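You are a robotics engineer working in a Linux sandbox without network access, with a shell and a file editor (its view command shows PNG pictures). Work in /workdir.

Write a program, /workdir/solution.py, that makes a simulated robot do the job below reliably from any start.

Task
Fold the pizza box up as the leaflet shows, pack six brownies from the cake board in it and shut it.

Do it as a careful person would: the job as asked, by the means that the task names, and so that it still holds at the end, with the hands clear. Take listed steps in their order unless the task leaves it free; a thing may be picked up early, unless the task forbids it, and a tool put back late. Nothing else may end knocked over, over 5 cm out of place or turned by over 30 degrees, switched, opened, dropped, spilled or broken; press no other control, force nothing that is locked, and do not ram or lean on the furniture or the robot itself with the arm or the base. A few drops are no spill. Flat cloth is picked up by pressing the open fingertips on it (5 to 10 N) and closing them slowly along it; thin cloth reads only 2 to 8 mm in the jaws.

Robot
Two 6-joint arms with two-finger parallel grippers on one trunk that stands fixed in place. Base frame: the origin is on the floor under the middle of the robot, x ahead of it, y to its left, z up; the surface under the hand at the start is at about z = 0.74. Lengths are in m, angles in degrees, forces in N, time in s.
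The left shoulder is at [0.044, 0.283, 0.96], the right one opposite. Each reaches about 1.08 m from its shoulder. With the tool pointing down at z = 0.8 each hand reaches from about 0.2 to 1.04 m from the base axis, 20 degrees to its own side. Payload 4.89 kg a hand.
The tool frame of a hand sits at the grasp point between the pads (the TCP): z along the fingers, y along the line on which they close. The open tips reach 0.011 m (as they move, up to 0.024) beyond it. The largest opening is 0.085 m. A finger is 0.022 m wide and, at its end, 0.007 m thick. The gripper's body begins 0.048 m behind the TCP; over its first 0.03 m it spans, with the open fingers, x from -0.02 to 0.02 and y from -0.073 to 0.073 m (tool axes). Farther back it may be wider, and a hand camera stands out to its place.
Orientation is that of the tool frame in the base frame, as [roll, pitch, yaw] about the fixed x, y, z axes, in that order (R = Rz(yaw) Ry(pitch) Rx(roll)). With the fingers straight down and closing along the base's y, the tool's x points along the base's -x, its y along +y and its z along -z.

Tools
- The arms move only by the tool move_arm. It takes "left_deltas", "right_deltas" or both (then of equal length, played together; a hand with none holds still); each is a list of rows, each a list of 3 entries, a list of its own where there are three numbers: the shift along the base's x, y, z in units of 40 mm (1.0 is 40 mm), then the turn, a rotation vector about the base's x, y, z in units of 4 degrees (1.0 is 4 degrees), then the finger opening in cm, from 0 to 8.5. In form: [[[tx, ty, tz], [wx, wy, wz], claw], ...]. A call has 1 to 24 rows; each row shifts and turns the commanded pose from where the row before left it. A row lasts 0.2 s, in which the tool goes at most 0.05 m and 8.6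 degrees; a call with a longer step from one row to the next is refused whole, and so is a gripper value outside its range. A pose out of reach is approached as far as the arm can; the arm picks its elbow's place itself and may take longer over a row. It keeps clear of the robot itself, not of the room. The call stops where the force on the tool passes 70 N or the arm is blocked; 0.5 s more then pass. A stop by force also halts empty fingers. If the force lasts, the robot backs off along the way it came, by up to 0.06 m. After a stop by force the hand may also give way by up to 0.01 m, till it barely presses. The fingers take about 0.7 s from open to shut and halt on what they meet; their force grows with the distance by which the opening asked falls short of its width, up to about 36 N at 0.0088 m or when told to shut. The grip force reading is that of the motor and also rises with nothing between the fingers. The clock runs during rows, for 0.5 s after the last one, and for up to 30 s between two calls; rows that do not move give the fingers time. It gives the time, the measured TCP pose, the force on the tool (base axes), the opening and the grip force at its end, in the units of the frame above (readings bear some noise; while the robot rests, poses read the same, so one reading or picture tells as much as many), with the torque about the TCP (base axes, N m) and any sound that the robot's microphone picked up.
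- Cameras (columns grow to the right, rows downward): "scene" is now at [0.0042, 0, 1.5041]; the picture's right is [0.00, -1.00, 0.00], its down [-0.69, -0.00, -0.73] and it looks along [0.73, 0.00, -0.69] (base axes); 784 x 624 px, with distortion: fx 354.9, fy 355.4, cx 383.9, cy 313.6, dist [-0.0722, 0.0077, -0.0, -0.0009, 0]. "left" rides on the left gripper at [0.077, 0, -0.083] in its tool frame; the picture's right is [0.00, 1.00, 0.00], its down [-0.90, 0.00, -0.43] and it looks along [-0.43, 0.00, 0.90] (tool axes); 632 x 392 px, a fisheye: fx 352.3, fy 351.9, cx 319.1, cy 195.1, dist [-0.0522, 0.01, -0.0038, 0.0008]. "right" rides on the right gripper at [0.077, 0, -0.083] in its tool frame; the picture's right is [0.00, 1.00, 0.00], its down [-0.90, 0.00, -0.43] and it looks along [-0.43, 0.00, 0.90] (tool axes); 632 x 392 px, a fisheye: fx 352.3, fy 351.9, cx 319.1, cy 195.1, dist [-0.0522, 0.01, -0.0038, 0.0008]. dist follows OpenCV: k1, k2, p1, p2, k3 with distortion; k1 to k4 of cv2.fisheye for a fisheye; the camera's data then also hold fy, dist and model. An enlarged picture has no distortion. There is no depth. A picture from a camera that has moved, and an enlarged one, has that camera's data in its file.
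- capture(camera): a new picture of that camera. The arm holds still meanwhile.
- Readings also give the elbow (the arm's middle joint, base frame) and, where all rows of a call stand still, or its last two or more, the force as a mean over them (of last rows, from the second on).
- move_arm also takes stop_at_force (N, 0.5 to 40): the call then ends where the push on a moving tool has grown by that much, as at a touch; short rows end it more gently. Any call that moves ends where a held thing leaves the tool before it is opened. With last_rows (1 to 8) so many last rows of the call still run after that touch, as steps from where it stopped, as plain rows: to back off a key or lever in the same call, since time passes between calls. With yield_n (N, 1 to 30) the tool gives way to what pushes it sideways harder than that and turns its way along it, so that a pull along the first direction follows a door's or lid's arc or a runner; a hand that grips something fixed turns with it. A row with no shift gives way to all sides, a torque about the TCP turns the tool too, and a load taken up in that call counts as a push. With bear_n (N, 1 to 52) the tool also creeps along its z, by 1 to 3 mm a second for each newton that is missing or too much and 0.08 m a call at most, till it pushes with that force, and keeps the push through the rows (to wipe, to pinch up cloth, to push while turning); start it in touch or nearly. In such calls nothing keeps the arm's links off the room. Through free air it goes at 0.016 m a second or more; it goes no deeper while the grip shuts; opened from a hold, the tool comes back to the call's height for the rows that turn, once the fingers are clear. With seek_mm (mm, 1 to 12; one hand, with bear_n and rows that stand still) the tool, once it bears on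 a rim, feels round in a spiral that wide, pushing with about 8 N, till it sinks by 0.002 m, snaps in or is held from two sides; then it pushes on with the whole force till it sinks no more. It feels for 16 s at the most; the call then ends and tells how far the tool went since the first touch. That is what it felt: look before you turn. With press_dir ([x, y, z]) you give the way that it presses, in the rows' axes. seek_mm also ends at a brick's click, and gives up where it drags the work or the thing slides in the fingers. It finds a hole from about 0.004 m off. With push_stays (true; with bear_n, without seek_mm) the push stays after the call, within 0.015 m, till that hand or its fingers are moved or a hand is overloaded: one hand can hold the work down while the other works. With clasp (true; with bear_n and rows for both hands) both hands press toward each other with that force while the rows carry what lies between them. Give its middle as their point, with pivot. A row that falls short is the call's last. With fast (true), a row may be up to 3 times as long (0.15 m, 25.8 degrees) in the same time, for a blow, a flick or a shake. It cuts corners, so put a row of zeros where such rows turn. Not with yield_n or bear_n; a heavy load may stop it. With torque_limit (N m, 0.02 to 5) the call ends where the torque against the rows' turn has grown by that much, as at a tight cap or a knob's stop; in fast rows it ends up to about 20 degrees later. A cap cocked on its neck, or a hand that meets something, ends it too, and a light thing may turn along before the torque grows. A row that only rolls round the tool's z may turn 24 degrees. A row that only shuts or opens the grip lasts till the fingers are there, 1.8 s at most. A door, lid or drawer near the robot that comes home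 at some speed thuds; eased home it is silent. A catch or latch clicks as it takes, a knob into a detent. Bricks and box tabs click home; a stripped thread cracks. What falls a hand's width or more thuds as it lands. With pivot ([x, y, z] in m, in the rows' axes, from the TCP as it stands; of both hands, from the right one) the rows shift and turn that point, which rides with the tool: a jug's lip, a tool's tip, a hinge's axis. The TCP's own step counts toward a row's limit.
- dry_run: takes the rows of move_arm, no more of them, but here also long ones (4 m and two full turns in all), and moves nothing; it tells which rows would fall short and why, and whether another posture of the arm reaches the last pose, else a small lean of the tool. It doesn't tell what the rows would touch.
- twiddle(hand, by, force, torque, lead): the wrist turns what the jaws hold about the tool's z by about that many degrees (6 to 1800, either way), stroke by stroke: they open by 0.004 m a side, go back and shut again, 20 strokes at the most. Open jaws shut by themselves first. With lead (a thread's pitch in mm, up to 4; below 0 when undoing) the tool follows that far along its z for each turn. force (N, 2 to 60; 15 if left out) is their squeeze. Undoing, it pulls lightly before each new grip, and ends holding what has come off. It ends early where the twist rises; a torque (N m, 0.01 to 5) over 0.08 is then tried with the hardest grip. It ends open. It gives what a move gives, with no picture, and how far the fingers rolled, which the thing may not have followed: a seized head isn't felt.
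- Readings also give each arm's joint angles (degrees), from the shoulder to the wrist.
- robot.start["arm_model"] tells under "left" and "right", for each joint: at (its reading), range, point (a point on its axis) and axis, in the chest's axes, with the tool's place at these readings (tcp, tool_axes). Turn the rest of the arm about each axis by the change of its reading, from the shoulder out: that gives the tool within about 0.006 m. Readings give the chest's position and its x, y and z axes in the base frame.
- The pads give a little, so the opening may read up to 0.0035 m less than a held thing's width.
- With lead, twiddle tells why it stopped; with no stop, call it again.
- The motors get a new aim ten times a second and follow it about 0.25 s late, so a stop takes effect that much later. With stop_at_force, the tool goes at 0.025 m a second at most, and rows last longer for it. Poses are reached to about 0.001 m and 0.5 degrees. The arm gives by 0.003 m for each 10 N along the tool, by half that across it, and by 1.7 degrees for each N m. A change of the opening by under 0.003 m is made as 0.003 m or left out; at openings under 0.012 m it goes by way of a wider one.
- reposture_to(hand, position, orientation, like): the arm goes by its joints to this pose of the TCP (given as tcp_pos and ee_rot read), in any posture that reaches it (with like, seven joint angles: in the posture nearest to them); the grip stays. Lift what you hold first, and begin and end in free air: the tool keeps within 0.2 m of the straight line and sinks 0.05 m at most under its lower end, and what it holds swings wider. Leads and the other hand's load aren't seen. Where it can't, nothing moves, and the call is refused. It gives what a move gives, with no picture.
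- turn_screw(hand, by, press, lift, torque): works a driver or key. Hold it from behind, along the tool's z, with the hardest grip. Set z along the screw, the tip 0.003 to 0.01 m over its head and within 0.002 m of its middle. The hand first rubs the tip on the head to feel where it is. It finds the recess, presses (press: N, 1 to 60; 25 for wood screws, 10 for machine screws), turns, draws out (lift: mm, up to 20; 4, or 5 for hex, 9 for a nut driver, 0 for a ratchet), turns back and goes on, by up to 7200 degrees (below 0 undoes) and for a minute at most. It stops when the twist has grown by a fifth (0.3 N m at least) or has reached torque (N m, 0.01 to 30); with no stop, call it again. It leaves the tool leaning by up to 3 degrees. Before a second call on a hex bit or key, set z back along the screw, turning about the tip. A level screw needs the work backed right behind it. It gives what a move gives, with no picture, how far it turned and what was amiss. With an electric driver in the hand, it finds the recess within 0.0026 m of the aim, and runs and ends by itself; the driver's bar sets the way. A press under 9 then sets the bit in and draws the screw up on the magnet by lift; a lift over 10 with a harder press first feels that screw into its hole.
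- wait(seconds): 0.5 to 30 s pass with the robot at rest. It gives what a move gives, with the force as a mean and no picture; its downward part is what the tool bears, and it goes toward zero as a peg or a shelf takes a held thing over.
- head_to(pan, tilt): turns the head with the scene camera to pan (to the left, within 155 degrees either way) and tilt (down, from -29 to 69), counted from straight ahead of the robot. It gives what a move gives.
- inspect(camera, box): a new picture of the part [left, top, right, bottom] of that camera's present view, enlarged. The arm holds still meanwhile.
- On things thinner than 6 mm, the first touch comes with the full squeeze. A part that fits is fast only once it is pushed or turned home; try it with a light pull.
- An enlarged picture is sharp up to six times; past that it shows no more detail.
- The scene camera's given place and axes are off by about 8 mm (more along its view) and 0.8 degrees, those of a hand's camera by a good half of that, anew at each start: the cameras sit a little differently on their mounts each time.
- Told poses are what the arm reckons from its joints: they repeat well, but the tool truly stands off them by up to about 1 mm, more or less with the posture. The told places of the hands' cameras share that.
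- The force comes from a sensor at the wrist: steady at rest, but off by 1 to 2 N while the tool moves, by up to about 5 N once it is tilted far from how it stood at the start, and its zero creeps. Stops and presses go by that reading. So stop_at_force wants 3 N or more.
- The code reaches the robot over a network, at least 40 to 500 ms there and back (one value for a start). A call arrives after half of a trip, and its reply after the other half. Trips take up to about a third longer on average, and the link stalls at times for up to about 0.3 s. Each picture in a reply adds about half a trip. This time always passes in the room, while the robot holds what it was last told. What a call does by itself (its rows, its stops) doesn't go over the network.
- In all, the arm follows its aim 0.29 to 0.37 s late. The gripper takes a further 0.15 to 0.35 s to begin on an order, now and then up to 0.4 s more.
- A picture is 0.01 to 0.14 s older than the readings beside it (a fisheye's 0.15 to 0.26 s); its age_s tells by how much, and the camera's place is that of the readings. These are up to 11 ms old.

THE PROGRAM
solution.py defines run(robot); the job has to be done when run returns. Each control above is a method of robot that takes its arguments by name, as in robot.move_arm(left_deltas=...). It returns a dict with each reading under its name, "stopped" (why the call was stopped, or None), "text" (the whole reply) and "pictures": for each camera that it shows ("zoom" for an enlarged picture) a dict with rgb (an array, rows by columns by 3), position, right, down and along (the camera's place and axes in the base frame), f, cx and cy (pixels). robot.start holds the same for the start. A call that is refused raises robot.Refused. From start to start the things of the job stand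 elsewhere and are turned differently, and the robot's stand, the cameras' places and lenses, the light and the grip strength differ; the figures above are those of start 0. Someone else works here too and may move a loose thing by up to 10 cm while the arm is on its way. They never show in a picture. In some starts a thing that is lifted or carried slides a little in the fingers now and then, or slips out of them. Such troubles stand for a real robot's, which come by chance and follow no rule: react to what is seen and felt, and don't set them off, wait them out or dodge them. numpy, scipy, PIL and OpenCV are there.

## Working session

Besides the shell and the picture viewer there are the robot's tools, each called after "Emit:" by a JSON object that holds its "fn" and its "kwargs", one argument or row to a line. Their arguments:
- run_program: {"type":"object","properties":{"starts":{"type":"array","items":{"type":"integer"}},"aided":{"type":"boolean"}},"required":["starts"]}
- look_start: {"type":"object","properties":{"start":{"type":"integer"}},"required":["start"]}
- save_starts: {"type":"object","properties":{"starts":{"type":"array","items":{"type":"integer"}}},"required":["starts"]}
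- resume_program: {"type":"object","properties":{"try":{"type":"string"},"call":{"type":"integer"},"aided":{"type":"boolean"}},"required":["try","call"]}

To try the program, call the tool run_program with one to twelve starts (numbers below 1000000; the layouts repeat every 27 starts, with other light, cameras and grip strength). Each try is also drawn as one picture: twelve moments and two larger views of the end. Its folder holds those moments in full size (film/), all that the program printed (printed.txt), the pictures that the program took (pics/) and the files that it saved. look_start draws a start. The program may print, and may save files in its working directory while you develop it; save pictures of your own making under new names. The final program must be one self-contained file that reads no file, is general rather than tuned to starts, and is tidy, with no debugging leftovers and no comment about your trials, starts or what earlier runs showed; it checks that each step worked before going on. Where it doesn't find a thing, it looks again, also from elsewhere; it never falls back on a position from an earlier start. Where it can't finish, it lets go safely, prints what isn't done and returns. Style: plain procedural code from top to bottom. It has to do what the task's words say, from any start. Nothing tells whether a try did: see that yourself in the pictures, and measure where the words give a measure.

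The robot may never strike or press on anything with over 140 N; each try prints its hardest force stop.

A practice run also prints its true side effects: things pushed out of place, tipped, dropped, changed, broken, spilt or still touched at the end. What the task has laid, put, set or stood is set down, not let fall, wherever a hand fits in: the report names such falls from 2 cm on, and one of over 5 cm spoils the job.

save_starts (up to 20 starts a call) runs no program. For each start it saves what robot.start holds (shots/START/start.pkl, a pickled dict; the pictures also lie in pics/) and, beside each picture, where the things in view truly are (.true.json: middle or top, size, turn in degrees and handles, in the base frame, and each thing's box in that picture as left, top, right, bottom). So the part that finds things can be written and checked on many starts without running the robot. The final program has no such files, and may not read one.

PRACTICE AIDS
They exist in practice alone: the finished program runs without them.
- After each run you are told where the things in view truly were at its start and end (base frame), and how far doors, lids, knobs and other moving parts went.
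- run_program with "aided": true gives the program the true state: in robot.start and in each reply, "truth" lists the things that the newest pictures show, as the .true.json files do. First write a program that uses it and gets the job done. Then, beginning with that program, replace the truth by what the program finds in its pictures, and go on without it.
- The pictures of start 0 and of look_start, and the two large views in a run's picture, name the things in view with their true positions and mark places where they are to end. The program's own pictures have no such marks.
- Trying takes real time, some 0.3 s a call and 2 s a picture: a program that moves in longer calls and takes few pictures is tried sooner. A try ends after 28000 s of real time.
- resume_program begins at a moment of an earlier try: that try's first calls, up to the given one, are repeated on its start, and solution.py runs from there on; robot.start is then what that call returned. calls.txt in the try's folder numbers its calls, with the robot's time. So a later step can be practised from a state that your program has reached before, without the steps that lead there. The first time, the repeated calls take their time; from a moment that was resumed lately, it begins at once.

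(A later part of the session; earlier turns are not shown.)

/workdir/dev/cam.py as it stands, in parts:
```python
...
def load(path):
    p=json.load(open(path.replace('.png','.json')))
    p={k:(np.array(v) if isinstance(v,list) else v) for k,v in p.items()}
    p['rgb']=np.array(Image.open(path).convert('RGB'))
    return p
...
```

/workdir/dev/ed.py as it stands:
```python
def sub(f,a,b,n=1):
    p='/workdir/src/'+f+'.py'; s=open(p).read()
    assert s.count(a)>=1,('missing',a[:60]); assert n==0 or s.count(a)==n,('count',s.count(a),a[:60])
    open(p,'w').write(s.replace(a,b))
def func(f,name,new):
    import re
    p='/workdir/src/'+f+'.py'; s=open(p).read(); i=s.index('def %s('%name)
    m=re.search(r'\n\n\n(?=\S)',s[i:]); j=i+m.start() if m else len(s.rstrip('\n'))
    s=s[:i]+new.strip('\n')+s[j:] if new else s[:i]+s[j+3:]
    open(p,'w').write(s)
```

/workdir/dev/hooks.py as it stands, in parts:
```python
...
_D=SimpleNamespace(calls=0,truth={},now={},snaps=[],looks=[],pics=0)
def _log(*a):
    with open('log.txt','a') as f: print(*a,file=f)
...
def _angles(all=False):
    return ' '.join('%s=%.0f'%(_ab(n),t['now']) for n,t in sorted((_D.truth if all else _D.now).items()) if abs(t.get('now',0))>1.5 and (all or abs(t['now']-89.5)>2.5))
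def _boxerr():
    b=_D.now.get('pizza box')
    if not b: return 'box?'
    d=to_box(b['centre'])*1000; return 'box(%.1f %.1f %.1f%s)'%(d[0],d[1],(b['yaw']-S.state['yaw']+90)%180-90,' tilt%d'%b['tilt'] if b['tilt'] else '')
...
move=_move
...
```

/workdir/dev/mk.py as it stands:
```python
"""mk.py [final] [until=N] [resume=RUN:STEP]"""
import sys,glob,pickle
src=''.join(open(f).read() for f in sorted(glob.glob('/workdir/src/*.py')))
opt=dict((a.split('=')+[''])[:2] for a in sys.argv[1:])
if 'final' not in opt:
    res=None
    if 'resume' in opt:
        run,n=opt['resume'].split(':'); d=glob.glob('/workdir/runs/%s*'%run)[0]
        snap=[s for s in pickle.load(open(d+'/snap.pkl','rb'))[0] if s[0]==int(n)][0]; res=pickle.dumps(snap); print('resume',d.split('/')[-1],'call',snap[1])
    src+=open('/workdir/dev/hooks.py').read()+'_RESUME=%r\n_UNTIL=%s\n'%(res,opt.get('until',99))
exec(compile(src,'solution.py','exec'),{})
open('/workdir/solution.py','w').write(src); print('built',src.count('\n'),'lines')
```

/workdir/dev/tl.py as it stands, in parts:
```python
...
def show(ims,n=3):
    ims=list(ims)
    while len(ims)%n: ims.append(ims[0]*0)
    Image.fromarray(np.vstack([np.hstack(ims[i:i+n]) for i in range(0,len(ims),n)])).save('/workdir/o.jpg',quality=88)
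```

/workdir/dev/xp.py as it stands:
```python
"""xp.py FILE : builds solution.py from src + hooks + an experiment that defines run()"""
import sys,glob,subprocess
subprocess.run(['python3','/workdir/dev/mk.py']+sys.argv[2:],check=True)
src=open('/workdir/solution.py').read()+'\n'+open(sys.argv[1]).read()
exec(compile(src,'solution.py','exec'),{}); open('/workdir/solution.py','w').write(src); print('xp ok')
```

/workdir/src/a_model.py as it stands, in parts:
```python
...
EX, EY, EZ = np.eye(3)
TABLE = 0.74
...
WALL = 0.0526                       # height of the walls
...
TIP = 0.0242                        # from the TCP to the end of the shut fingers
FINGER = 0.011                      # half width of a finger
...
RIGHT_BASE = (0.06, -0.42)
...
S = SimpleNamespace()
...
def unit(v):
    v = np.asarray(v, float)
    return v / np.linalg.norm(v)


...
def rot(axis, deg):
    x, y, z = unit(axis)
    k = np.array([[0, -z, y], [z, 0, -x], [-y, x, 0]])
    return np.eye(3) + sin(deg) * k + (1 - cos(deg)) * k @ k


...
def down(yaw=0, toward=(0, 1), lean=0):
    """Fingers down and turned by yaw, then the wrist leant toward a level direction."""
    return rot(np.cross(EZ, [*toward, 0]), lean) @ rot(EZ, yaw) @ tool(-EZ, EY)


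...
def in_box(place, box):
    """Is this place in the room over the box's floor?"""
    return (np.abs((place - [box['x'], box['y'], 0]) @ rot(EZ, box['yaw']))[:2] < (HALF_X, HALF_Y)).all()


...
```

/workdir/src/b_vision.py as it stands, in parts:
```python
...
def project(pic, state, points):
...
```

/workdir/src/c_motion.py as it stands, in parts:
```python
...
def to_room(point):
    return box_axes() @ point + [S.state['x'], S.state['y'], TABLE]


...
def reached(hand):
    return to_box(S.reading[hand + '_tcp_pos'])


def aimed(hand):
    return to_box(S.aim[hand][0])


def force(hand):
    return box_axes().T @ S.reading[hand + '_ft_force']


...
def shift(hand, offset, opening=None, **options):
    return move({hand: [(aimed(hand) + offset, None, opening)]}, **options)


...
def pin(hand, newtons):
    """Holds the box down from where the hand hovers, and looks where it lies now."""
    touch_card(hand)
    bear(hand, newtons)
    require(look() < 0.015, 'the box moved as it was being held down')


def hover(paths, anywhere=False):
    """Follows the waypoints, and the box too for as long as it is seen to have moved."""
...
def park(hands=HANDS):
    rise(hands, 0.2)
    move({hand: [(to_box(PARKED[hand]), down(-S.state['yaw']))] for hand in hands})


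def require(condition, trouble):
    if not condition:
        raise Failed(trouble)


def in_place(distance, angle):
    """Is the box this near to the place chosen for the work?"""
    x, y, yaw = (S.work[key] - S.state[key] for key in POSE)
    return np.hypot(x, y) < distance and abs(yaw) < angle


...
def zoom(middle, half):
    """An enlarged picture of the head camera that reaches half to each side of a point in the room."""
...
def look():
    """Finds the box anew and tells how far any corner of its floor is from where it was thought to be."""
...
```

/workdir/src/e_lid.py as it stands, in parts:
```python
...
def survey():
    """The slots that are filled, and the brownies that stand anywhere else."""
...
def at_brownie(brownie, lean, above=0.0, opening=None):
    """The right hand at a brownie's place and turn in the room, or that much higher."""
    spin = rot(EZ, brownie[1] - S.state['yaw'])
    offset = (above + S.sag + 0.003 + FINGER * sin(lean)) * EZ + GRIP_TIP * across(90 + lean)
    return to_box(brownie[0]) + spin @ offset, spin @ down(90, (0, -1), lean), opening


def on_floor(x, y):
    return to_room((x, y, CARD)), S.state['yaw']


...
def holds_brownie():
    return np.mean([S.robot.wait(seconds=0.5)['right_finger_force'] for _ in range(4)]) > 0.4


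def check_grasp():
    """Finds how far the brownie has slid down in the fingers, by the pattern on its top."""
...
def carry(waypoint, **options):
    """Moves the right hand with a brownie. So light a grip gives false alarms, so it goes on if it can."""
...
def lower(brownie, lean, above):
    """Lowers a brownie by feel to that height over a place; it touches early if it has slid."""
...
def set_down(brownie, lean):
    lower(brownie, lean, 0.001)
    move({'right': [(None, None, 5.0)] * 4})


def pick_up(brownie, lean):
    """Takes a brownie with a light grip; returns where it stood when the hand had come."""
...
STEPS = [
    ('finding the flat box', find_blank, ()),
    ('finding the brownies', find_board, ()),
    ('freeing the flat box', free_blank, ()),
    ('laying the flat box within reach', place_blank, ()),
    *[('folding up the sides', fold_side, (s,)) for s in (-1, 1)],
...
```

Emit:
{"fn": "resume_program", "kwargs": {
  "try": "061_start70",
  "call": 449,
  "aided": true
}}

```text
start 70: the program ran to its end; ended at 1205 s after 128 calls; force stops 0; side effects: none; picture: runs/064_start70/film.png
truly, at the start (base frame, m): pizza box middle [0.794, 0.219, 0.741], turned -14.0 degrees; brownie middle [0.806, -0.036, 0.76], turned -98.0 degrees; pizza box inside top [0.795, 0.22, 0.742], turned -14.0 degrees; brownie middle [0.795, -0.114, 0.76], turned -98.0 degrees; brownie middle [0.885, -0.047, 0.76], turned -94.0 degrees; brownie middle [0.716, -0.103, 0.76], turned -99.0 degrees; brownie middle [0.875, -0.124, 0.76], turned -98.0 degrees; brownie middle [0.727, -0.026, 0.76], turned -94.0 degrees; pizza box left back ear middle [0.701, 0.355, 0.741], turned to 0.0 degrees (shut 90.0, open 0.0); pizza box left lid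 wing middle [0.737, 0.462, 0.741], turned to 0.0 degrees (shut 90.0, open 0.0); pizza box left side middle [0.675, 0.247, 0.741], turned to -0.0 degrees (shut 90.0, open 0.0); pizza box back wall middle [0.82, 0.327, 0.741], turned to -0.0 degrees (shut 90.0, open 0.0); pizza box lid middle [0.846, 0.432, 0.741], turned to 0.0 degrees (shut 90.0, open 0.0); pizza box left front ear middle [0.649, 0.138, 0.741], turned to -0.0 degrees (shut 90.0, open 0.0); cake board middle [0.801, -0.075, 0.745], turned -98.0 degrees; pizza box lid flap middle [0.87, 0.532, 0.741], turned to 0.0 degrees (shut 90.0, open 0.0)
truly, at the end (base frame, m): pizza box middle [0.756, 0.128, 0.741], turned 0.0 degrees; brownie middle [0.789, 0.181, 0.752], turned -90.0 degrees; pizza box inside top [0.756, 0.129, 0.742], turned 0.0 degrees; brownie middle [0.724, 0.18, 0.752], turned -90.0 degrees; brownie middle [0.788, 0.132, 0.752], turned -90.0 degrees; brownie middle [0.722, 0.131, 0.752], turned -90.0 degrees; brownie middle [0.79, 0.082, 0.752], turned -90.0 degrees; brownie middle [0.724, 0.083, 0.752], turned -90.0 degrees; folded teal t-shirt middle [0.835, -0.3, 0.771], turned -89.0 degrees; folded teal t-shirt middle [0.845, -0.296, 0.75], turned -91.0 degrees; pizza box lid flap middle [0.756, 0.419, 0.833], turned to 64.4 degrees (shut 90.0, open 0.0); pizza box left lid wing middle [0.652, 0.338, 0.801], turned to 55.3 degrees (shut 90.0, open 0.0); cake board middle [0.801, -0.075, 0.745], turned -98.0 degrees; pizza box lid middle [0.756, 0.34, 0.783], turned to 4.9 degrees (shut 90.0, open 0.0); pizza box wall top middle [0.756, 0.045, 0.794], turned to 82.5 degrees (shut 90.0, open 0.0); pizza box left front ear middle [0.689, 0.045, 0.768], turned to 89.6 degrees (shut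 90.0, open 0.0)
truly, parts that move: pizza box left back ear turns from 90 (shut) to 0 (open) degrees: 0 at the start, 0 to 92.2 on the way, 92.1 at the end; pizza box left lid wing turns from 90 (shut) to 0 (open) degrees: 0 at the start, 0 to 55.3 on the way, 55.3 at the end; pizza box left side turns from 90 (shut) to 0 (open) degrees: -0 at the start, -0 to 89.3 on the way, 89.3 at the end; pizza box back wall turns from 90 (shut) to 0 (open) degrees: -0 at the start, -0 to 15.4 on the way, 15.4 at the end; pizza box lid turns from 90 (shut) to 0 (open) degrees: 0 at the start, 0 to 4.9 on the way, 4.9 at the end; pizza box left front ear turns from 90 (shut) to 0 (open) degrees: -0 at the start, -0 to 89.6 on the way, 89.6 at the end; pizza box lid flap turns from 90 (shut) to 0 (open) degrees: 0 at the start, 0 to 64.4 on the way, 64.4 at the end; pizza box front wall turns from 90 (shut) to 0 (open) degrees: 89.5 at the start, 89.5 to 89.7 on the way, 89.5 at the end
The box is folded, packed with six brownies and shut.
```

```bash
cd /workdir && W=150 ./g 064 'STEP|FAIL|SAG|END|STOP|HOLD|BR'
```

```text
== runs/064_start70
 BR 428 pack_brownie:1275/survey 0.14 [([-31, 53, 2], 1), ([34, 55, 2], 3), ([-3, -110, 10], 3), ([32, 6, 2], -1), ([-33, 5, 2], 5)]
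 BR 429 pack_brownie:1275/survey 0.19 [([-2, -111, 10], 3), ([-41, -231, 10], -9)]
 BR 431 pack_brownie:1281/pick_up 0.15 [([-2, -111, 10], 3), ([-31, 11, 2], -21), ([32, 17, 2], 1), ([-41, -231, 10], -9)]
 HOLD pack_brownie:1281/pick_up [2.5, 1.9, 1.7, 2.2] 0.0428
 m 442 pack_brownie:1283/carry r[-1.1 -110.5 64.4] F[0.6 -0.3 -0.1] w42.0 STOP 3 (right hand): the held thing left the tool; the comma iw=95 lbe=92 wt
 HOLD pack_brownie:1283/carry [1.2, 1.2, 1.0, 1.7] 0.042
 SAG 449 pack_brownie:1284 1.5 [19]
 SAG 452 pack_brownie:1287 0.5 [18]
 HOLD pack_brownie:1293 [1.2, 1.1, 0.6, 1.6] 0.042
FAIL 24 pack_brownie ((0.033, -0.043, -0.047),) 0 call 462 the box is not where it was put | iw=95 lbe=92 rbe=92 wt=84 box(-0.6 1.9 -0.7)
 BR 477 pack_brownie:1275/survey 0.14 [([33, 53, 2], 3), ([-32, 52, 2], 1), ([-3, -115, 10], 19), ([31, 5, 2], 3), ([-33, 5, 2], 5)]
 BR 478 pack_brownie:1275/survey 0.19 [([-3, -114, 10], 13), ([-42, -228, 10], -9)]
 BR 480 pack_brownie:1281/pick_up 0.15 [([-3, -114, 10], 13), ([-33, 7, 2], -5), ([32, 4, 2], 3), ([-42, -229, 10], -11)]
 HOLD pack_brownie:1281/pick_up [2.5, 2.1, 2.2, 1.9] 0.0424
 m 491 pack_brownie:1283/carry r[-3.3 -112.7 68.] F[0.3 0.7 0.] w42.0 STOP 3 (right hand): the held thing left the tool; the comma iw=97 lbe=92 wt=82 
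 HOLD pack_brownie:1283/carry [1.8, 1.9, 1.4, 2.0] 0.042
 SAG 498 pack_brownie:1284 1.0 [16]
 SAG 501 pack_brownie:1287 1.0 [16]
 BR 511 pack_brownie:1300/survey 0.14 [([-32, 52, 2], 1), ([33, 53, 2], 3), ([33, -46, 2], 1), ([32, 4, 2], -1), ([-33, 5, 2], 5)]
 BR 512 pack_brownie:1300/survey 0.19 [([33, -45, 2], 3), ([-42, -229, 10], -9)]
STEP 24 pack_brownie ((0.033, -0.043, -0.047),) call 512 t1136 (0.757 0.126 0.5) box(-1.0 2.4 -0.5) llw=55 l=5 lf=64 wt=82
 BR 515 pack_brownie:1275/survey 0.14 [([33, 53, 2], 3), ([-32, 52, 2], 1), ([33, -46, 2], 1), ([32, 4, 2], -1), ([-33, 5, 2], 5)]
 BR 516 pack_brownie:1275/survey 0.19 [([33, -45, 2], -1), ([-42, -229, 10], -9)]
 BR 518 pack_brownie:1281/pick_up 0.15 [([-42, -230, 10], -11)]
 m 522 pack_brownie:1281/pick_up r[-41.6 -231. 33.] F[0.8 0.8 0.6] w42.4 STOP 1 (right hand): the held thing left the tool; the comma iw=97 wt=82 box(
 HOLD pack_brownie:1281/pick_up [0.6, 0.9, 0.5, 1.2] 0.0424
 HOLD pack_brownie:1281/pick_up [1.4, 0.9, 1.2, 1.1] 0.0424
 SAG 536 pack_brownie:1284 0.0 [13]
 SAG 539 pack_brownie:1287 0.0 [14]
 BR 549 pack_brownie:1300/survey 0.14 [([-32, 52, 2], 1), ([33, 53, 2], 3), ([33, -46, 2], 1), ([32, 4, 2], -1), ([-32, -44, 2], 1), ([-33, 4, 2], 5)]
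 BR 550 pack_brownie:1300/survey 0.19 [([-31, -35, 2], 5), ([33, -45, 2], -1)]
STEP 25 pack_brownie ((-0.033, -0.043, -0.047),) call 550 t1201 (0.757 0.126 0.5) box(-1.0 2.4 -0.5) llw=55 l=5 lf=64 wt=82
END bw=15 fw=90 iw=97 lbe=92 lfe=90 llw=55 ls=89 l=5 lf=64 rbe=92 rlw=55 rs=89 wt=82 [([33, 55, 12], 0), ([-33, 55, 12], 0), ([31, 6, 12], 0), ([-35, 
```

```bash
cd /workdir && W=170 ./g 064 '^  (m|LOOK) (4[45][0-9]|46[0-9]|47[0-5]) ' | sed -E 's/(llw|iw|wt|lf|l|rlw|lbe|rbe)=[-0-9]+ ?//g'
```

```text
== runs/064_start70
 m 442 pack_brownie:1283/carry r[-1.1 -110.5 64.4] F[0.6 -0.3 -0.1] w42.0 STOP 3 (right hand): the held thing left the tool; the comma box(-0.6 2.5 -0.
 m 447 pack_brownie:1283/carry r[-2.2 -110.8 87.7] F[0.4 0.5 0.4] w42.0 box(-0.6 2.5 -0.3)
 m 450 pack_brownie:1286/carry r[32.8 -46.9 89.5] F[0.2 -1.3 2.] w42.0 box(14.7 56.4 7.7)
 LOOK 453 pack_brownie:1288/look NOMATCH box(14.7 56.4 7.7) q0 back=3 lid=7 q0 back=-2 lid=22 | true 
 LOOK 454 pack_brownie:1288/look ok box(-0.6 1.9 -0.7) q299 back=15 lid=5 | true 
 m 459 pack_brownie:1294/carry r[2. -103.3 88.8] F[0.2 -0.9 1.6] w42.0 box(-0.6 1.9 -0.7)
 m 460 pack_brownie:1295/carry r[-41.1 -160.7 88.1] F[0.6 0.2 0.2] w42.0 box(-0.6 1.9 -0.7)
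 m 461 pack_brownie:1296/set_down r[-40.8 -161.2 34.6] F[2. 0.3 2.3] w42.4 box(-0.6 1.9 -0.7)
 m 462 pack_brownie:1296/set_down r[-40.8 -161.2 34.1] F[0.6 0.2 1.] w50.4 box(-0.6 1.9 -0.7)
 m 463 clear_hands:1405/rise r[-41.4 -161.2 219.9] F[1.3 -0.1 0.2] w50.4 box(-0.6 1.9 -0.7)
 m 464 clear_hands:1408/park l[-164.4 396.8 309.9] F[0.2 -0.6 0.5] w30.0 r[-323.9 -640.2 309.7] F[1.4 0.5 0.8] w50.4 bw=15 box(-0.6 1.9 -0.
 LOOK 465 recover:1413/look_round ok box(-0.9 2.1 -0.5) q367 back=14 lid=6 | true bw=15 
 LOOK 466 recover:1413/look_round ok box(-0.4 2.2 -0.6) q362 back=15 lid=5 q364 back=15 lid=5 | true bw=15 
 m 467 recover:1417/slide_tray r[-1. -81.6 108.5] F[0.6 1. 1.] w40.3 box(-0.4 2.2 -0.6)
 LOOK 468 recover:1417/slide_tray ok box(-0.3 2.2 -0.7) q349 back=15 lid=5 q351 back=15 lid=5 | true 
 m 469 recover:1417/slide_tray r[-0.9 -81.3 108.5] F[1. 0.7 0.6] w40.3 box(-0.3 2.2 -0.7)
 m 470 recover:1417/slide_tray r[-0.9 -81. 48.5] F[0.5 0.1 1.] w40.3 box(-0.3 2.2 -0.7)
 m 471 recover:1417/slide_tray r[-0.9 -81.1 48.6] F[0.4 -0.4 0.8] w8.0 box(-0.3 2.2 -0.7)
 m 472 recover:1417/slide_tray r[-0.9 -81.7 48.9] F[1. 1.8 1.2] w8.0 box(-2.0 2.0 0.0)
 m 473 recover:1418/release_tray r[-1. -81.7 48.9] F[0.7 1. 1.1] w30.0 box(-2.0 2.0 0.0)
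 m 474 recover:1418/release_tray r[-1.3 -82. 140.4] F[0.8 0.6 0.2] w30.0 box(-2.0 2.0 0.0)
 m 475 pack_brownie:1275/survey r[-99.8 -470.7 220.6] F[0.5 0.5 0.3] w64.0 box(-2.0 2.0 0.0)
```

```bash
cd /workdir && python3 - <<'E'
exec(open('/workdir/dev/ed.py').read())
func('e_lid','over_walls','')
func('e_lid','pack_brownie','''
def pack_brownie(attempt, slot):
    """Takes a brownie, first any that has strayed into the box, and sets it down in a slot."""
    filled, loose = survey()
    if slot in filled:
        return
    require(loose, 'no brownie is to be seen')
    x, y, lowered = slot
    lean = 14 if y > 0 else 0

    def over_walls(brownie):
        return at_brownie(brownie, lean, TABLE + WALL + (0.021 if attempt else 0.015) - brownie[0][2])

    loose.sort(key=lambda seen: in_box(seen[0], S.state) + np.linalg.norm(seen[0][:2] - RIGHT_BASE))
    taken = pick_up(loose[-1], lean)
    try:
        carry(over_walls(taken), step=0.015)
        check_grasp()
        require(S.sag < 0.006, 'a brownie slid in the fingers')
        carry(over_walls(on_floor(x, lowered)), step=0.025)
        check_grasp()
        look()
        require(in_place(0.03, 9), 'the box is not where it was put')
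        carry(over_walls(on_floor(x, lowered)), step=0.025)
        lower(on_floor(x, lowered), lean, 0.006)
    except Failed:
        if holds_brownie():
            if np.linalg.norm((aimed('right') - over_walls(taken)[0])[:2]) > 0.01:
                carry(((*aimed('right')[:2], over_walls(taken)[0][2]),), step=0.015)
                carry(over_walls(taken), step=0.025)
            set_down(taken, lean)
        raise
    carry(at_brownie(on_floor(x, y), lean, 0.003), step=0.005)
    set_down(on_floor(x, y), lean)
    require(slot in survey()[0], 'a brownie is not in its place')
''')
E
python3 dev/mk.py; ls runs/053_start15/pics | grep png | head -30 | tr '\n' ' '; ls runs | grep start15
```

```text
built 1588 lines
000_left.png 000_right.png 000_scene.png 004_scene.png 005_zoom.png 009_left.png 012_left.png 016_left.png 018_zoom.png 019_zoom.png 020_zoom.png 022_zoom.png 025_zoom.png 031_zoom.png 041_zoom.png 044_zoom.png 046_zoom.png 052_zoom.png 060_zoom.png 061_zoom.png 063_zoom.png 066_zoom.png 072_zoom.png 082_zoom.png 085_zoom.png 087_zoom.png 093_zoom.png 102_zoom.png 103_zoom.png 045_start15
049_start15
050_start15
051_start15
053_start15
054_start15
```

Emit:
{"fn": "look_start", "kwargs": {
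  "start": 15
}}

```text
clock: 0.0
left_tcp_pos: [0.5481, 0.2572, 1.0307]
left_ee_rot: [-180.0, 0.0, 180.0]
left_ft_force: [0.0, 0.0, 0.0]
left_moment: [0.0, 0.0, 0.0]
left_grip_width: 0.0852
left_finger_force: 0.1
left_joint angles: [3.3, 2.8, 0.0, 103.7, 106.5, 90.0, 3.3]
left_elbow: [0.081, 0.4122, 1.3839]
right_tcp_pos: [0.5147, -0.2217, 1.0805]
right_ee_rot: [-180.0, 0.0, -180.0]
right_ft_force: [0.0, 0.0, 0.0]
right_moment: [0.0, 0.0, 0.0]
right_grip_width: 0.0852
right_finger_force: 0.1
right_joint angles: [7.9, -1.2, 0.0, 100.4, 99.2, 90.0, 7.9]
right_elbow: [0.05, -0.414, 1.3849]
chest position: [0.0001, -0.0, 0.96]
chest axes: [[1.0, 0.0, 0.0], [0.0, 1.0, 0.0], [0.0, 0.0, 1.0]]
head pan, tilt: [-0.2, 45.4]
pictures: runs/065_start15/pics/000_scene.png, runs/065_start15/pics/000_right.png, runs/065_start15/pics/000_left.png
```

```bash
cd /workdir && python3 - <<'E'
exec(open('/workdir/dev/tl.py').read())
d='/workdir/runs/053_start15/pics/'
f=lambda p:cv2.resize(np.array(Image.open(d+p).convert('RGB')),(760,540),interpolation=cv2.INTER_CUBIC)
show([f('018_zoom.png'),f('012_left.png'),f('016_left.png'),f('009_left.png')],2)
for t in json.load(open('/workdir/shots/15/pics/000_scene.true.json')):
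    if 'pizza box'==t['name'] or 'pizza' not in t['name'] and 'brownie' not in t['name']: print({k:v for k,v in t.items() if k!='box'})
E
```

```text
Traceback (most recent call last):
  File "<stdin>", line 6, in <module>
TypeError: string indices must be integers, not 'str'
```

View /workdir/o.jpg

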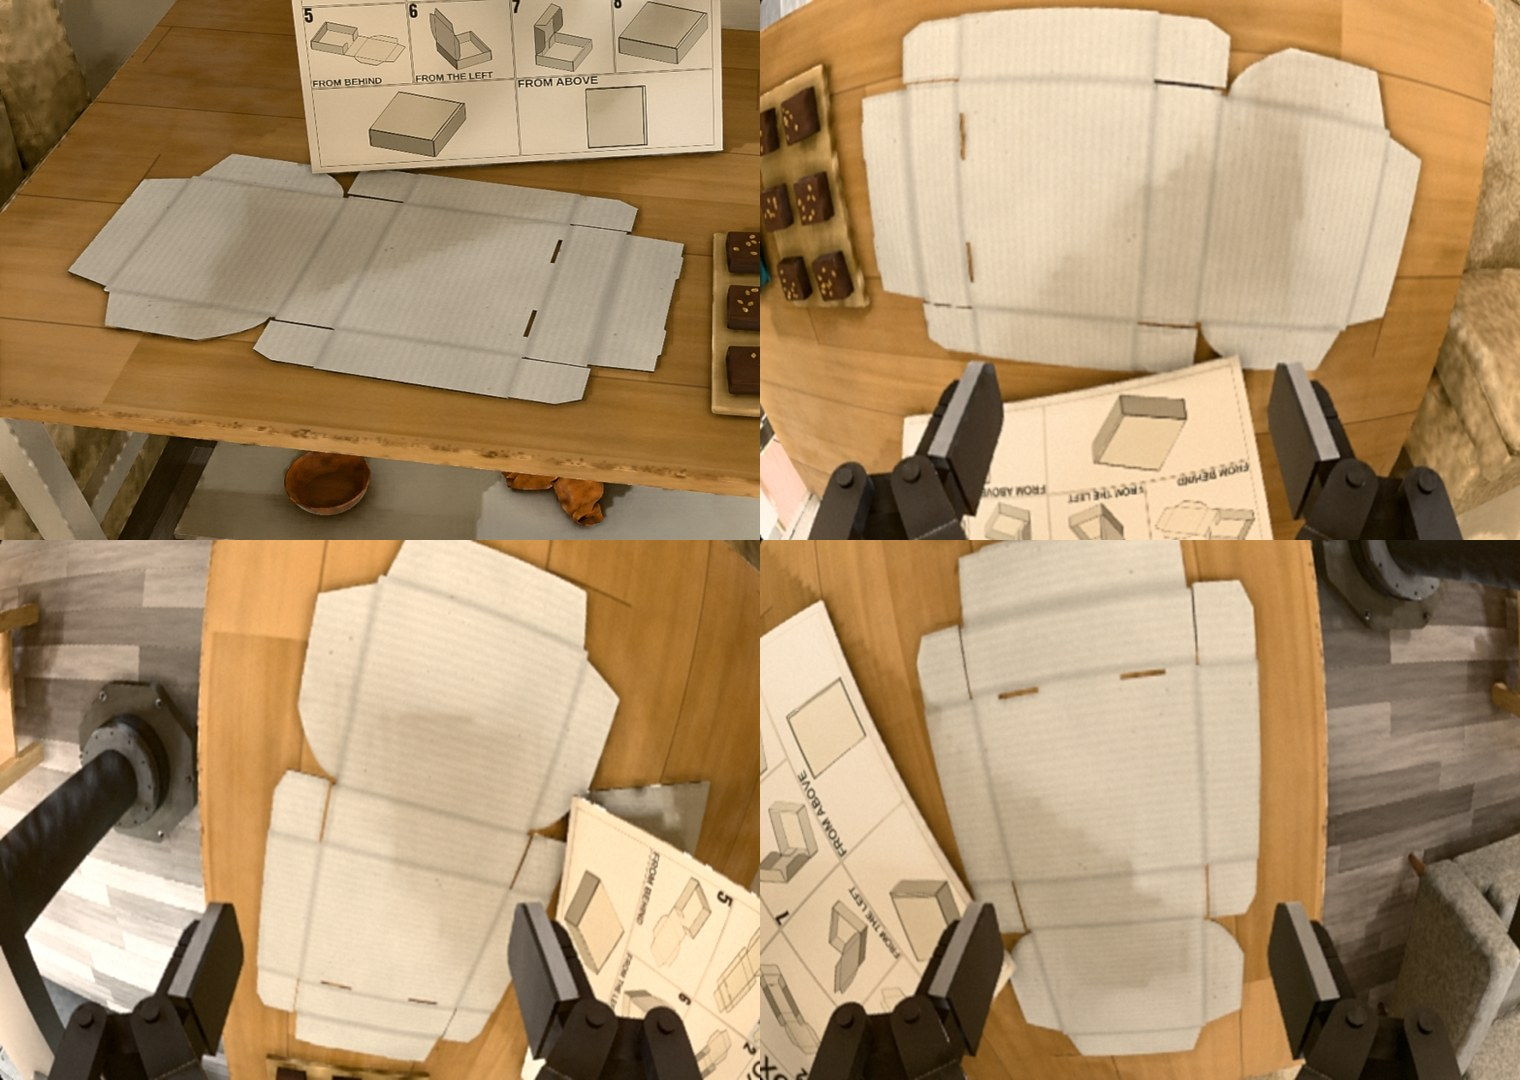

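```bash
cd /workdir && python3 - <<'E'
exec(open('/workdir/dev/tl.py').read())
d='/workdir/runs/053_start15/'
snaps=pickle.load(open(d+'snap.pkl','rb'))[0]; st=[s for s in snaps if s[0]==2][0][2]['state']; print(st['x'],st['y'],st['yaw'])
t=json.load(open('/workdir/shots/15/pics/000_scene.true.json')); print(list(t)); print([ (x['name'],x['centre'],x.get('size')) for x in t['things'] if 'pizza' not in x['name'] and 'brownie' not in x['name']])
im=np.array(Image.open(d+'pics/004_scene.png').convert('RGB'))
c=cv2.resize(im[150:350,230:480],None,fx=4,fy=4,interpolation=cv2.INTER_CUBIC)
im2=np.array(Image.open(d+'pics/016_left.png').convert('RGB'))
c2=cv2.resize(im2[150:283,440:606],(1000,800),interpolation=cv2.INTER_CUBIC)
show([c,c2],2)
E
```

```text
0.7668722104195822 0.2119029472250833 -4.161813515571877
['time_s', 'things']
[('folded teal t-shirt', [0.735, -0.3, 0.771], [0.189, 0.229, 0.021])]
```

View /workdir/o.jpg

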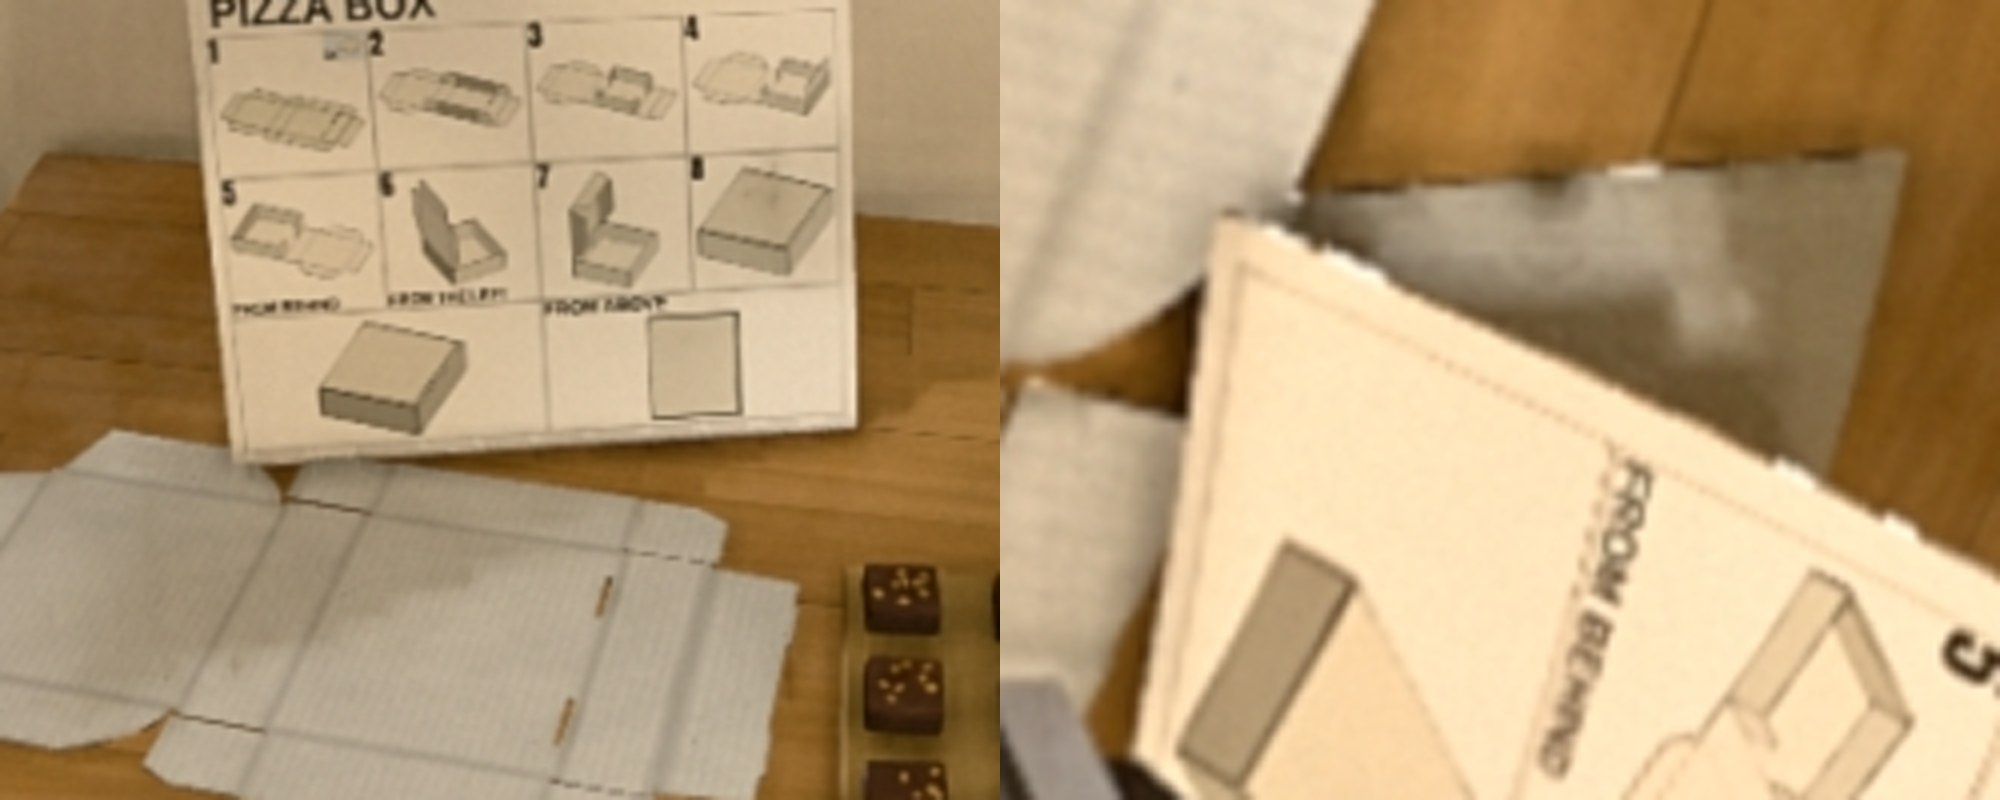

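```bash
cd /workdir && python3 - <<'E'
exec(open('/workdir/dev/tl.py').read())
d='/workdir/runs/053_start15/'
snaps=pickle.load(open(d+'snap.pkl','rb'))[0]; st=[s for s in snaps if s[0]==2][0][2]['state']
sc=dict(load(d+'pics/004_scene.png'),camera='scene'); lf=dict(load(d+'pics/016_left.png'),camera='left')
tr=lambda p:rot(EZ,st['yaw'])@p+[st['x'],st['y'],TABLE]
def on(pic,uv,z=0): return np.r_[least_squares(lambda x:project(pic,st,tr(np.r_[x,z]))-uv,[0.1,0.1]).x,z]*1000
print('LL',on(sc,(288.75,266.25),0.002),on(lf,(477.4,185.7),0.002),'LR',on(sc,(444.5,257)),'foot',on(lf,(590.3,175.2)))
a=on(sc,(288.75,266.25),0.002)/1000;b=on(sc,(444.5,257))/1000; u=unit((a-b)*[1,1,0]); n=np.cross(u,EZ)
def edge(pic,uv):
    r=least_squares(lambda x:project(pic,st,tr(a+x[0]*n+x[1]*EZ))-uv,[0.05,0.2]); return r.x*1000,r.fun
print(u,n,edge(sc,(277.5,150)),edge(lf,(606,243.9)),'room',tr(a),tr(b))
E
```

```text
LL [121.95 184.35   2.  ] [125.9  185.09   2.  ] LR [ 257.8 -213.2    0. ] foot [304.68 247.95   0.  ]
[-0.32  0.95  0.  ] [ 0.95  0.32 -0.  ] (array([145.49, 254.41]), array([ 0., -0.])) (array([ 92.88, 144.79]), array([ 0., -0.])) room [0.9  0.39 0.74] [ 1.01 -0.02  0.74]
```

```bash
cd /workdir && cat > dev/x15.py <<'E'
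def _pic(tag):
    zoom(to_room((0.13,0.15,0.03)),0.16); _log('  X',tag,_D.calls,reached('left')*1000,force('left'),force('right'),_angles(),_boxerr())
def _exp(attempt,*a):
    A=np.array([0.124,0.185,0]); n=np.array([0.947,0.32,0]); u=np.array([-0.32,0.947,0])
    turn, holder = down(18, (-n[0], -n[1]), 65), down(0, (-0.6, -1), 38)
    def at(h,side,d): return A+n*(0.577*h+d)+h*EZ-u*side-turn@(FINGER*0,0,TIP)
    held=np.array([-0.06,0.06,0])
    hover({'left':[(at(0.2,0.03,-0.1),turn,0)],'right':[(held+0.14*EZ,holder,0),(held+0.09*EZ,holder,0)]},anywhere=True)
    pin('right',40)
    move({'left':[(at(0.2,0.03,-0.035),)]})
    _pic('start')
    for i in range(14):
        shift('left',0.005*n,step=0.003); _pic(i)
        w=_D.now.get('right lid wing',{}).get('now',0)
        if w>40 or np.linalg.norm(force('left'))>25: break
    shift('left',-0.06*n,step=0.004); _pic('back')
    move({'left':[(at(0.03,0.03,-0.06),)]})
    shift('left',0.07*n,step=0.003,stop_at_force=12); _pic('low push')
    shift('left',-0.06*n); park(); _pic('end')
STEPS[2]=('x',_exp,())
E
python3 dev/xp.py dev/x15.py resume=053_start15:2 until=3
```

```text
resume 053_start15 call 18
built 1588 lines
xp ok
```

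Emit:
{"fn": "resume_program", "kwargs": {
  "try": "053_start15",
  "call": 18,
  "aided": true
}}

```text
start 15: the program ran to its end; ended at 109 s after 60 calls; force stops 0; side effects: none; picture: runs/066_start15/film.png
truly, at the start (base frame, m): pizza box middle [0.767, 0.212, 0.741], turned -4.0 degrees; brownie middle [0.663, -0.136, 0.76], turned -89.0 degrees; pizza box inside top [0.767, 0.213, 0.743], turned -4.0 degrees; brownie middle [0.74, -0.054, 0.76], turned -88.0 degrees; brownie middle [0.743, -0.132, 0.76], turned -88.0 degrees; brownie middle [0.823, -0.129, 0.76], turned -88.0 degrees; brownie middle [0.66, -0.058, 0.76], turned -84.0 degrees; brownie middle [0.82, -0.051, 0.76], turned -84.0 degrees; pizza box left side middle [0.645, 0.221, 0.741], turned to 0.4 degrees (shut 90.0, open 0.0); pizza box left back ear middle [0.653, 0.332, 0.742], turned to 0.3 degrees (shut 90.0, open 0.0); pizza box left front ear middle [0.637, 0.109, 0.741], turned to 0.0 degrees (shut 90.0, open 0.0); pizza box left lid wing middle [0.671, 0.443, 0.743], turned to -0.0 degrees (shut 90.0, open 0.0); pizza box back wall middle [0.775, 0.324, 0.741], turned to -0.0 degrees (shut 90.0, open 0.0); folded teal t-shirt middle [0.735, -0.3, 0.771], turned -89.0 degrees; pizza box front wall middle [0.759, 0.1, 0.741], turned to -0.0 degrees (shut 90.0, open 0.0); pizza box wall top middle [0.756, 0.071, 0.741], turned to 0.0 degrees (shut 90.0, open 0.0)
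truly, at the end (base frame, m): pizza box middle [0.778, 0.222, 0.741], turned -8.0 degrees; brownie middle [0.663, -0.136, 0.76], turned -89.0 degrees; pizza box inside top [0.779, 0.223, 0.742], turned -8.0 degrees; brownie middle [0.74, -0.054, 0.76], turned -88.0 degrees; brownie middle [0.743, -0.132, 0.76], turned -88.0 degrees; brownie middle [0.823, -0.129, 0.76], turned -88.0 degrees; brownie middle [0.66, -0.058, 0.76], turned -84.0 degrees; brownie middle [0.82, -0.051, 0.76], turned -84.0 degrees; pizza box left lid wing middle [0.699, 0.459, 0.743], turned to -0.0 degrees (shut 90.0, open 0.0); pizza box left back ear middle [0.673, 0.349, 0.742], turned to 1.3 degrees (shut 90.0, open 0.0); folded teal t-shirt middle [0.735, -0.3, 0.771], turned -89.0 degrees; pizza box lid flap middle [0.825, 0.541, 0.745], turned to -0.6 degrees (shut 90.0, open 0.0); folded teal t-shirt middle [0.745, -0.296, 0.75], turned -91.0 degrees; pizza box lid middle [0.81, 0.439, 0.743], turned to -0.3 degrees (shut 90.0, open 0.0)
truly, parts that move: pizza box left side turns from 90 (shut) to 0 (open) degrees: 0.4 at the start, 0.4 to 1.3 on the way, 1.3 at the end; pizza box left back ear turns from 90 (shut) to 0 (open) degrees: 0.3 at the start, 0.3 to 1.3 on the way, 1.3 at the end; pizza box left front ear turns from 90 (shut) to 0 (open) degrees: 0 at the start, 0 to 0.4 on the way, 0.4 at the end; pizza box left lid wing turns from 90 (shut) to 0 (open) degrees: -0 at the start, -0 to -0 on the way, -0 at the end; pizza box back wall turns from 90 (shut) to 0 (open) degrees: -0 at the start, -0 to 17.3 on the way, 1.1 at the end; pizza box front wall turns from 90 (shut) to 0 (open) degrees: -0 at the start, -0 to 0.6 on the way, 0.3 at the end; pizza box wall top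 turns from 90 (shut) to 0 (open) degrees: 0 at the start, 0 to 0.3 on the way, 0.2 at the end; pizza box lid flap turns from 90 (shut) to 0 (open) degrees: -0.4 at the start, -0.6 to -0.4 on the way, -0.6 at the end
Stopped because the arm was stopped: stopped in row 22 (left hand): the arm was blocked (arm near the other arm); the commanded pose is now the measured one. Not done: x.
```

```bash
cd /workdir && W=150 ./g 066 '^  X|FAIL|OFF|STOP' && python3 - <<'E'
exec(open('/workdir/dev/tl.py').read())
Z=sorted(glob.glob('/workdir/runs/066_start15/pics/*_zoom.png'))
Z=[Z[i] for i in np.linspace(max(0,len(Z)-12),len(Z)-1,9).astype(int)]
show([cv2.resize(np.array(Image.open(p).convert('RGB')),(480,384)) for p in Z])
E
```

```text
== runs/066_start15
 m 22 hover:542 l[111.2 162.2 213.5] F[0.2 0.3 0.9] w0.0 OFF18 r[-62.1 43.4 143.3] F[-1. -1.8 0.6] w0.0 OFF56 rlw=3 box(0.1 0.1 0.2)
 m 24 hover:549 l[126.5 155.1 211.] F[0.3 0.1 0.8] w0.0 r[-60.4 56.8 99.7] F[-0.3 -0.8 0.6] w0.0 OFF10 box(0.2 -0.0 0.1)
 m 26 pin:535/touch_card r[-60.5 56.9 26.6] F[-0.8 -0.5 2.3] w0.0 STOP 10 (right hand): the force on the tool changed by as mu box(0.2 -0.0 0.1)
 X start 30 [188.1 175.6 210.3] [0.3 0.1 1.1] [-6.9 -7. 40.7] rbe=2 box(0.5 0.5 0.3)
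 X 0 32 [192.2 177. 211.2] [0.2 -0.3 1.3] [-6.4 -7. 40.2] rbe=2 box(0.5 0.5 0.3)
 X 1 34 [197.2 178.4 210.8] [0.3 -0.1 1.1] [-6.4 -6.6 39.8] rbe=2 box(0.5 0.5 0.3)
 X 2 36 [201.3 180.3 210.8] [-0.2 -0.1 0.9] [-6.2 -6.9 40.] rbe=2 box(0.5 0.5 0.3)
 X 3 38 [206.2 181.9 210.7] [0.2 -0.2 0.8] [-6.4 -7.3 40.7] rbe=2 box(0.5 0.5 0.3)
 X 4 40 [211.3 183.1 210.4] [0.1 0. 0.9] [-6.2 -6.7 40.3] rbe=2 box(0.5 0.5 -0.7)
 X 5 42 [215.4 184.8 210.7] [-0.1 -0.4 1.] [-6.2 -6.6 40.6] rbe=2 box(0.5 0.5 -0.7)
 X 6 44 [219.4 185.9 212.2] [-3.5 -1.6 4.6] [-5.7 -6.3 40.1] bw=2 rbe=4 box(0.5 0.5 -0.7)
 m 45 shift:505 l[223.3 187.5 213.6] F[-4.7 -0.8 5.8] w0.0 OFF5 (r z24.2 F[-3.3 -4.5 39.8]) bw=7 l=-6 rbe=6 box(0.5 0.5 -0.7)
 X 7 46 [223.3 187.5 213.6] [-4.7 -0.8 5.8] [-3.3 -4.5 39.8] bw=7 l=-6 rbe=6 box(0.5 0.5 -0.7)
 m 47 shift:505 l[227.9 188.9 214.7] F[-7.4 -3.3 6.3] w0.0 OFF6 (r z24.2 F[1.9 0.4 37.8]) bw=10 l=-9 rbe=9 box(2.5 1.7 -0.7)
 X 8 48 [227.9 188.9 214.7] [-7.4 -3.3 6.3] [1.9 0.4 37.8] bw=10 l=-8 rbe=9 box(2.5 1.7 -0.7)
 m 49 shift:505 l[231.8 189.2 215.5] F[-8.6 -2.9 7.7] w0.0 OFF7 (r z24.3 F[6.8 4.5 36.5]) bw=12 l=-10 box(4.4 1.8 -0.7)
 X 9 50 [231.8 189.2 215.5] [-8.6 -2.9 7.7] [6.8 4.5 36.5] bw=11 l=-10 box(4.4 1.8 -0.7)
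 m 51 shift:505 l[235.8 190.4 216.3] F[-9.4 -5.2 8.9] w0.0 OFF8 (r z24.4 F[8.4 4.1 38.1]) bw=13 l=-12 box(5.4 2.9 -0.7)
 X 10 52 [235.8 190.4 216.3] [-9.4 -5.2 8.9] [8.4 4.1 38.1] bw=13 l=-11 box(5.4 2.9 -0.7)
 m 53 shift:505 l[239.9 191.8 216.8] F[-11.6 -5.1 11.] w0.0 OFF9 (r z24.5 F[10.8 5.2 37.9]) bw=15 l=-13 box(7.4 3.0 -1.7)
 X 11 54 [239.9 191.8 216.8] [-11.6 -5.1 11.] [10.8 5.2 37.9] bw=15 l=-13 box(7.4 3.0 -1.7)
 m 55 shift:505 l[244.6 193. 217.5] F[-11.8 -5.6 11.3] w0.0 OFF10 (r z24.5 F[11.1 5.2 37.2]) bw=17 l=-15 box(8.4 3.1 -1.7)
 X 12 56 [244.6 193. 217.5] [-11.8 -5.6 11.3] [11.1 5.2 37.2] bw=17 l=-15 box(9.4 3.2 -1.7)
 m 57 shift:505 l[249.2 194.7 218.2] F[-11.9 -6.3 10.9] w0.0 OFF10 (r z24.8 F[10.1 3.7 38.7]) bw=17 l=-15 box(10.3 4.2 -1.7 tilt1)
 X 13 58 [249.2 194.7 218.2] [-11.9 -6.3 10.9] [10.1 3.7 38.7] bw=17 l=-15 box(11.3 4.3 -1.7 tilt1)
 X back 60 [196.6 178.2 210.3] [0.7 0.4 0.8] [7.4 1.5 39.6] box(12.2 5.4 -1.7)
 m 61 - l[152. 164. 151.6] F[0.5 -0.3 0.9] w0.0 (r z24.8 F[-3.2 -1.2 4.9]) STOP 4 (left hand): the arm was blocked; the commanded pose rlw=2 box(12.2 
FAIL 2 _exp () 0 call 61 the arm was stopped: stopped in row 4 (left hand): the arm was blocked; the commanded pose is now the measured one | rlw=2 bo
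 m 63 clear_hands:1407/rise r[-54.7 58.4 88.3] F[-0.5 -1. -0.5] w0.0 OFF132 box(12.2 5.4 -1.7)
 m 64 clear_hands:1407/rise r[-54.8 58.4 88.2] F[-0.8 -1.5 -0.1] w0.0 OFF132 box(12.2 5.4 -1.7)
 m 65 clear_hands:1407/rise r[-54.8 58.4 88.2] F[-0.7 -1.3 -0.1] w0.0 OFF132 box(12.2 5.4 -1.7)
 m 66 clear_hands:1410/park r[-54.8 58.4 88.2] F[-0.4 -1.2 0.] w0.0 OFF112 box(12.2 5.4 -1.7)
 m 67 clear_hands:1410/park r[-54.8 58.4 88.2] F[-0.8 -1.3 0.2] w0.0 OFF112 box(12.2 5.4 -1.7)
 m 68 clear_hands:1410/park r[-54.8 58.4 88.2] F[-0.3 -0.8 -0.2] w0.0 OFF112 box(13.2 5.5 -1.7)
 m 70 hover:542 l[101.3 167.9 216.] F[1. 1.1 -0.4] w0.0 r[-68.3 2.9 151.2] F[-0. -0.8 -1.2] w0.0 STOP 22 (left hand): the arm was blocked (arm near th
FAIL 2 _exp () 1 call 70 the arm was stopped: stopped in row 22 (left hand): the arm was blocked (arm near the other arm); the commanded pose is now t
 m 73 hover:542 l[99.5 167.5 215.7] F[1.3 0.4 -0.7] w0.0 r[-68.3 0. 152.2] F[0.3 -0.2 -1.] w0.0 STOP 22 (left hand): the arm was blocked (arm near the
FAIL 2 _exp () 2 call 73 the arm was stopped: stopped in row 22 (left hand): the arm was blocked (arm near the other arm); the commanded pose is now t
 m 76 hover:542 l[100.6 166.9 217.] F[1.3 0.2 0.2] w0.0 r[-67.4 4.8 151.7] F[0.1 -1.3 -0.8] w0.0 STOP 22 (left hand): the arm was blocked (arm near th
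FAIL 2 _exp () 3 call 76 the arm was stopped: stopped in row 22 (left hand): the arm was blocked (arm near the other arm); the commanded pose is now t
```

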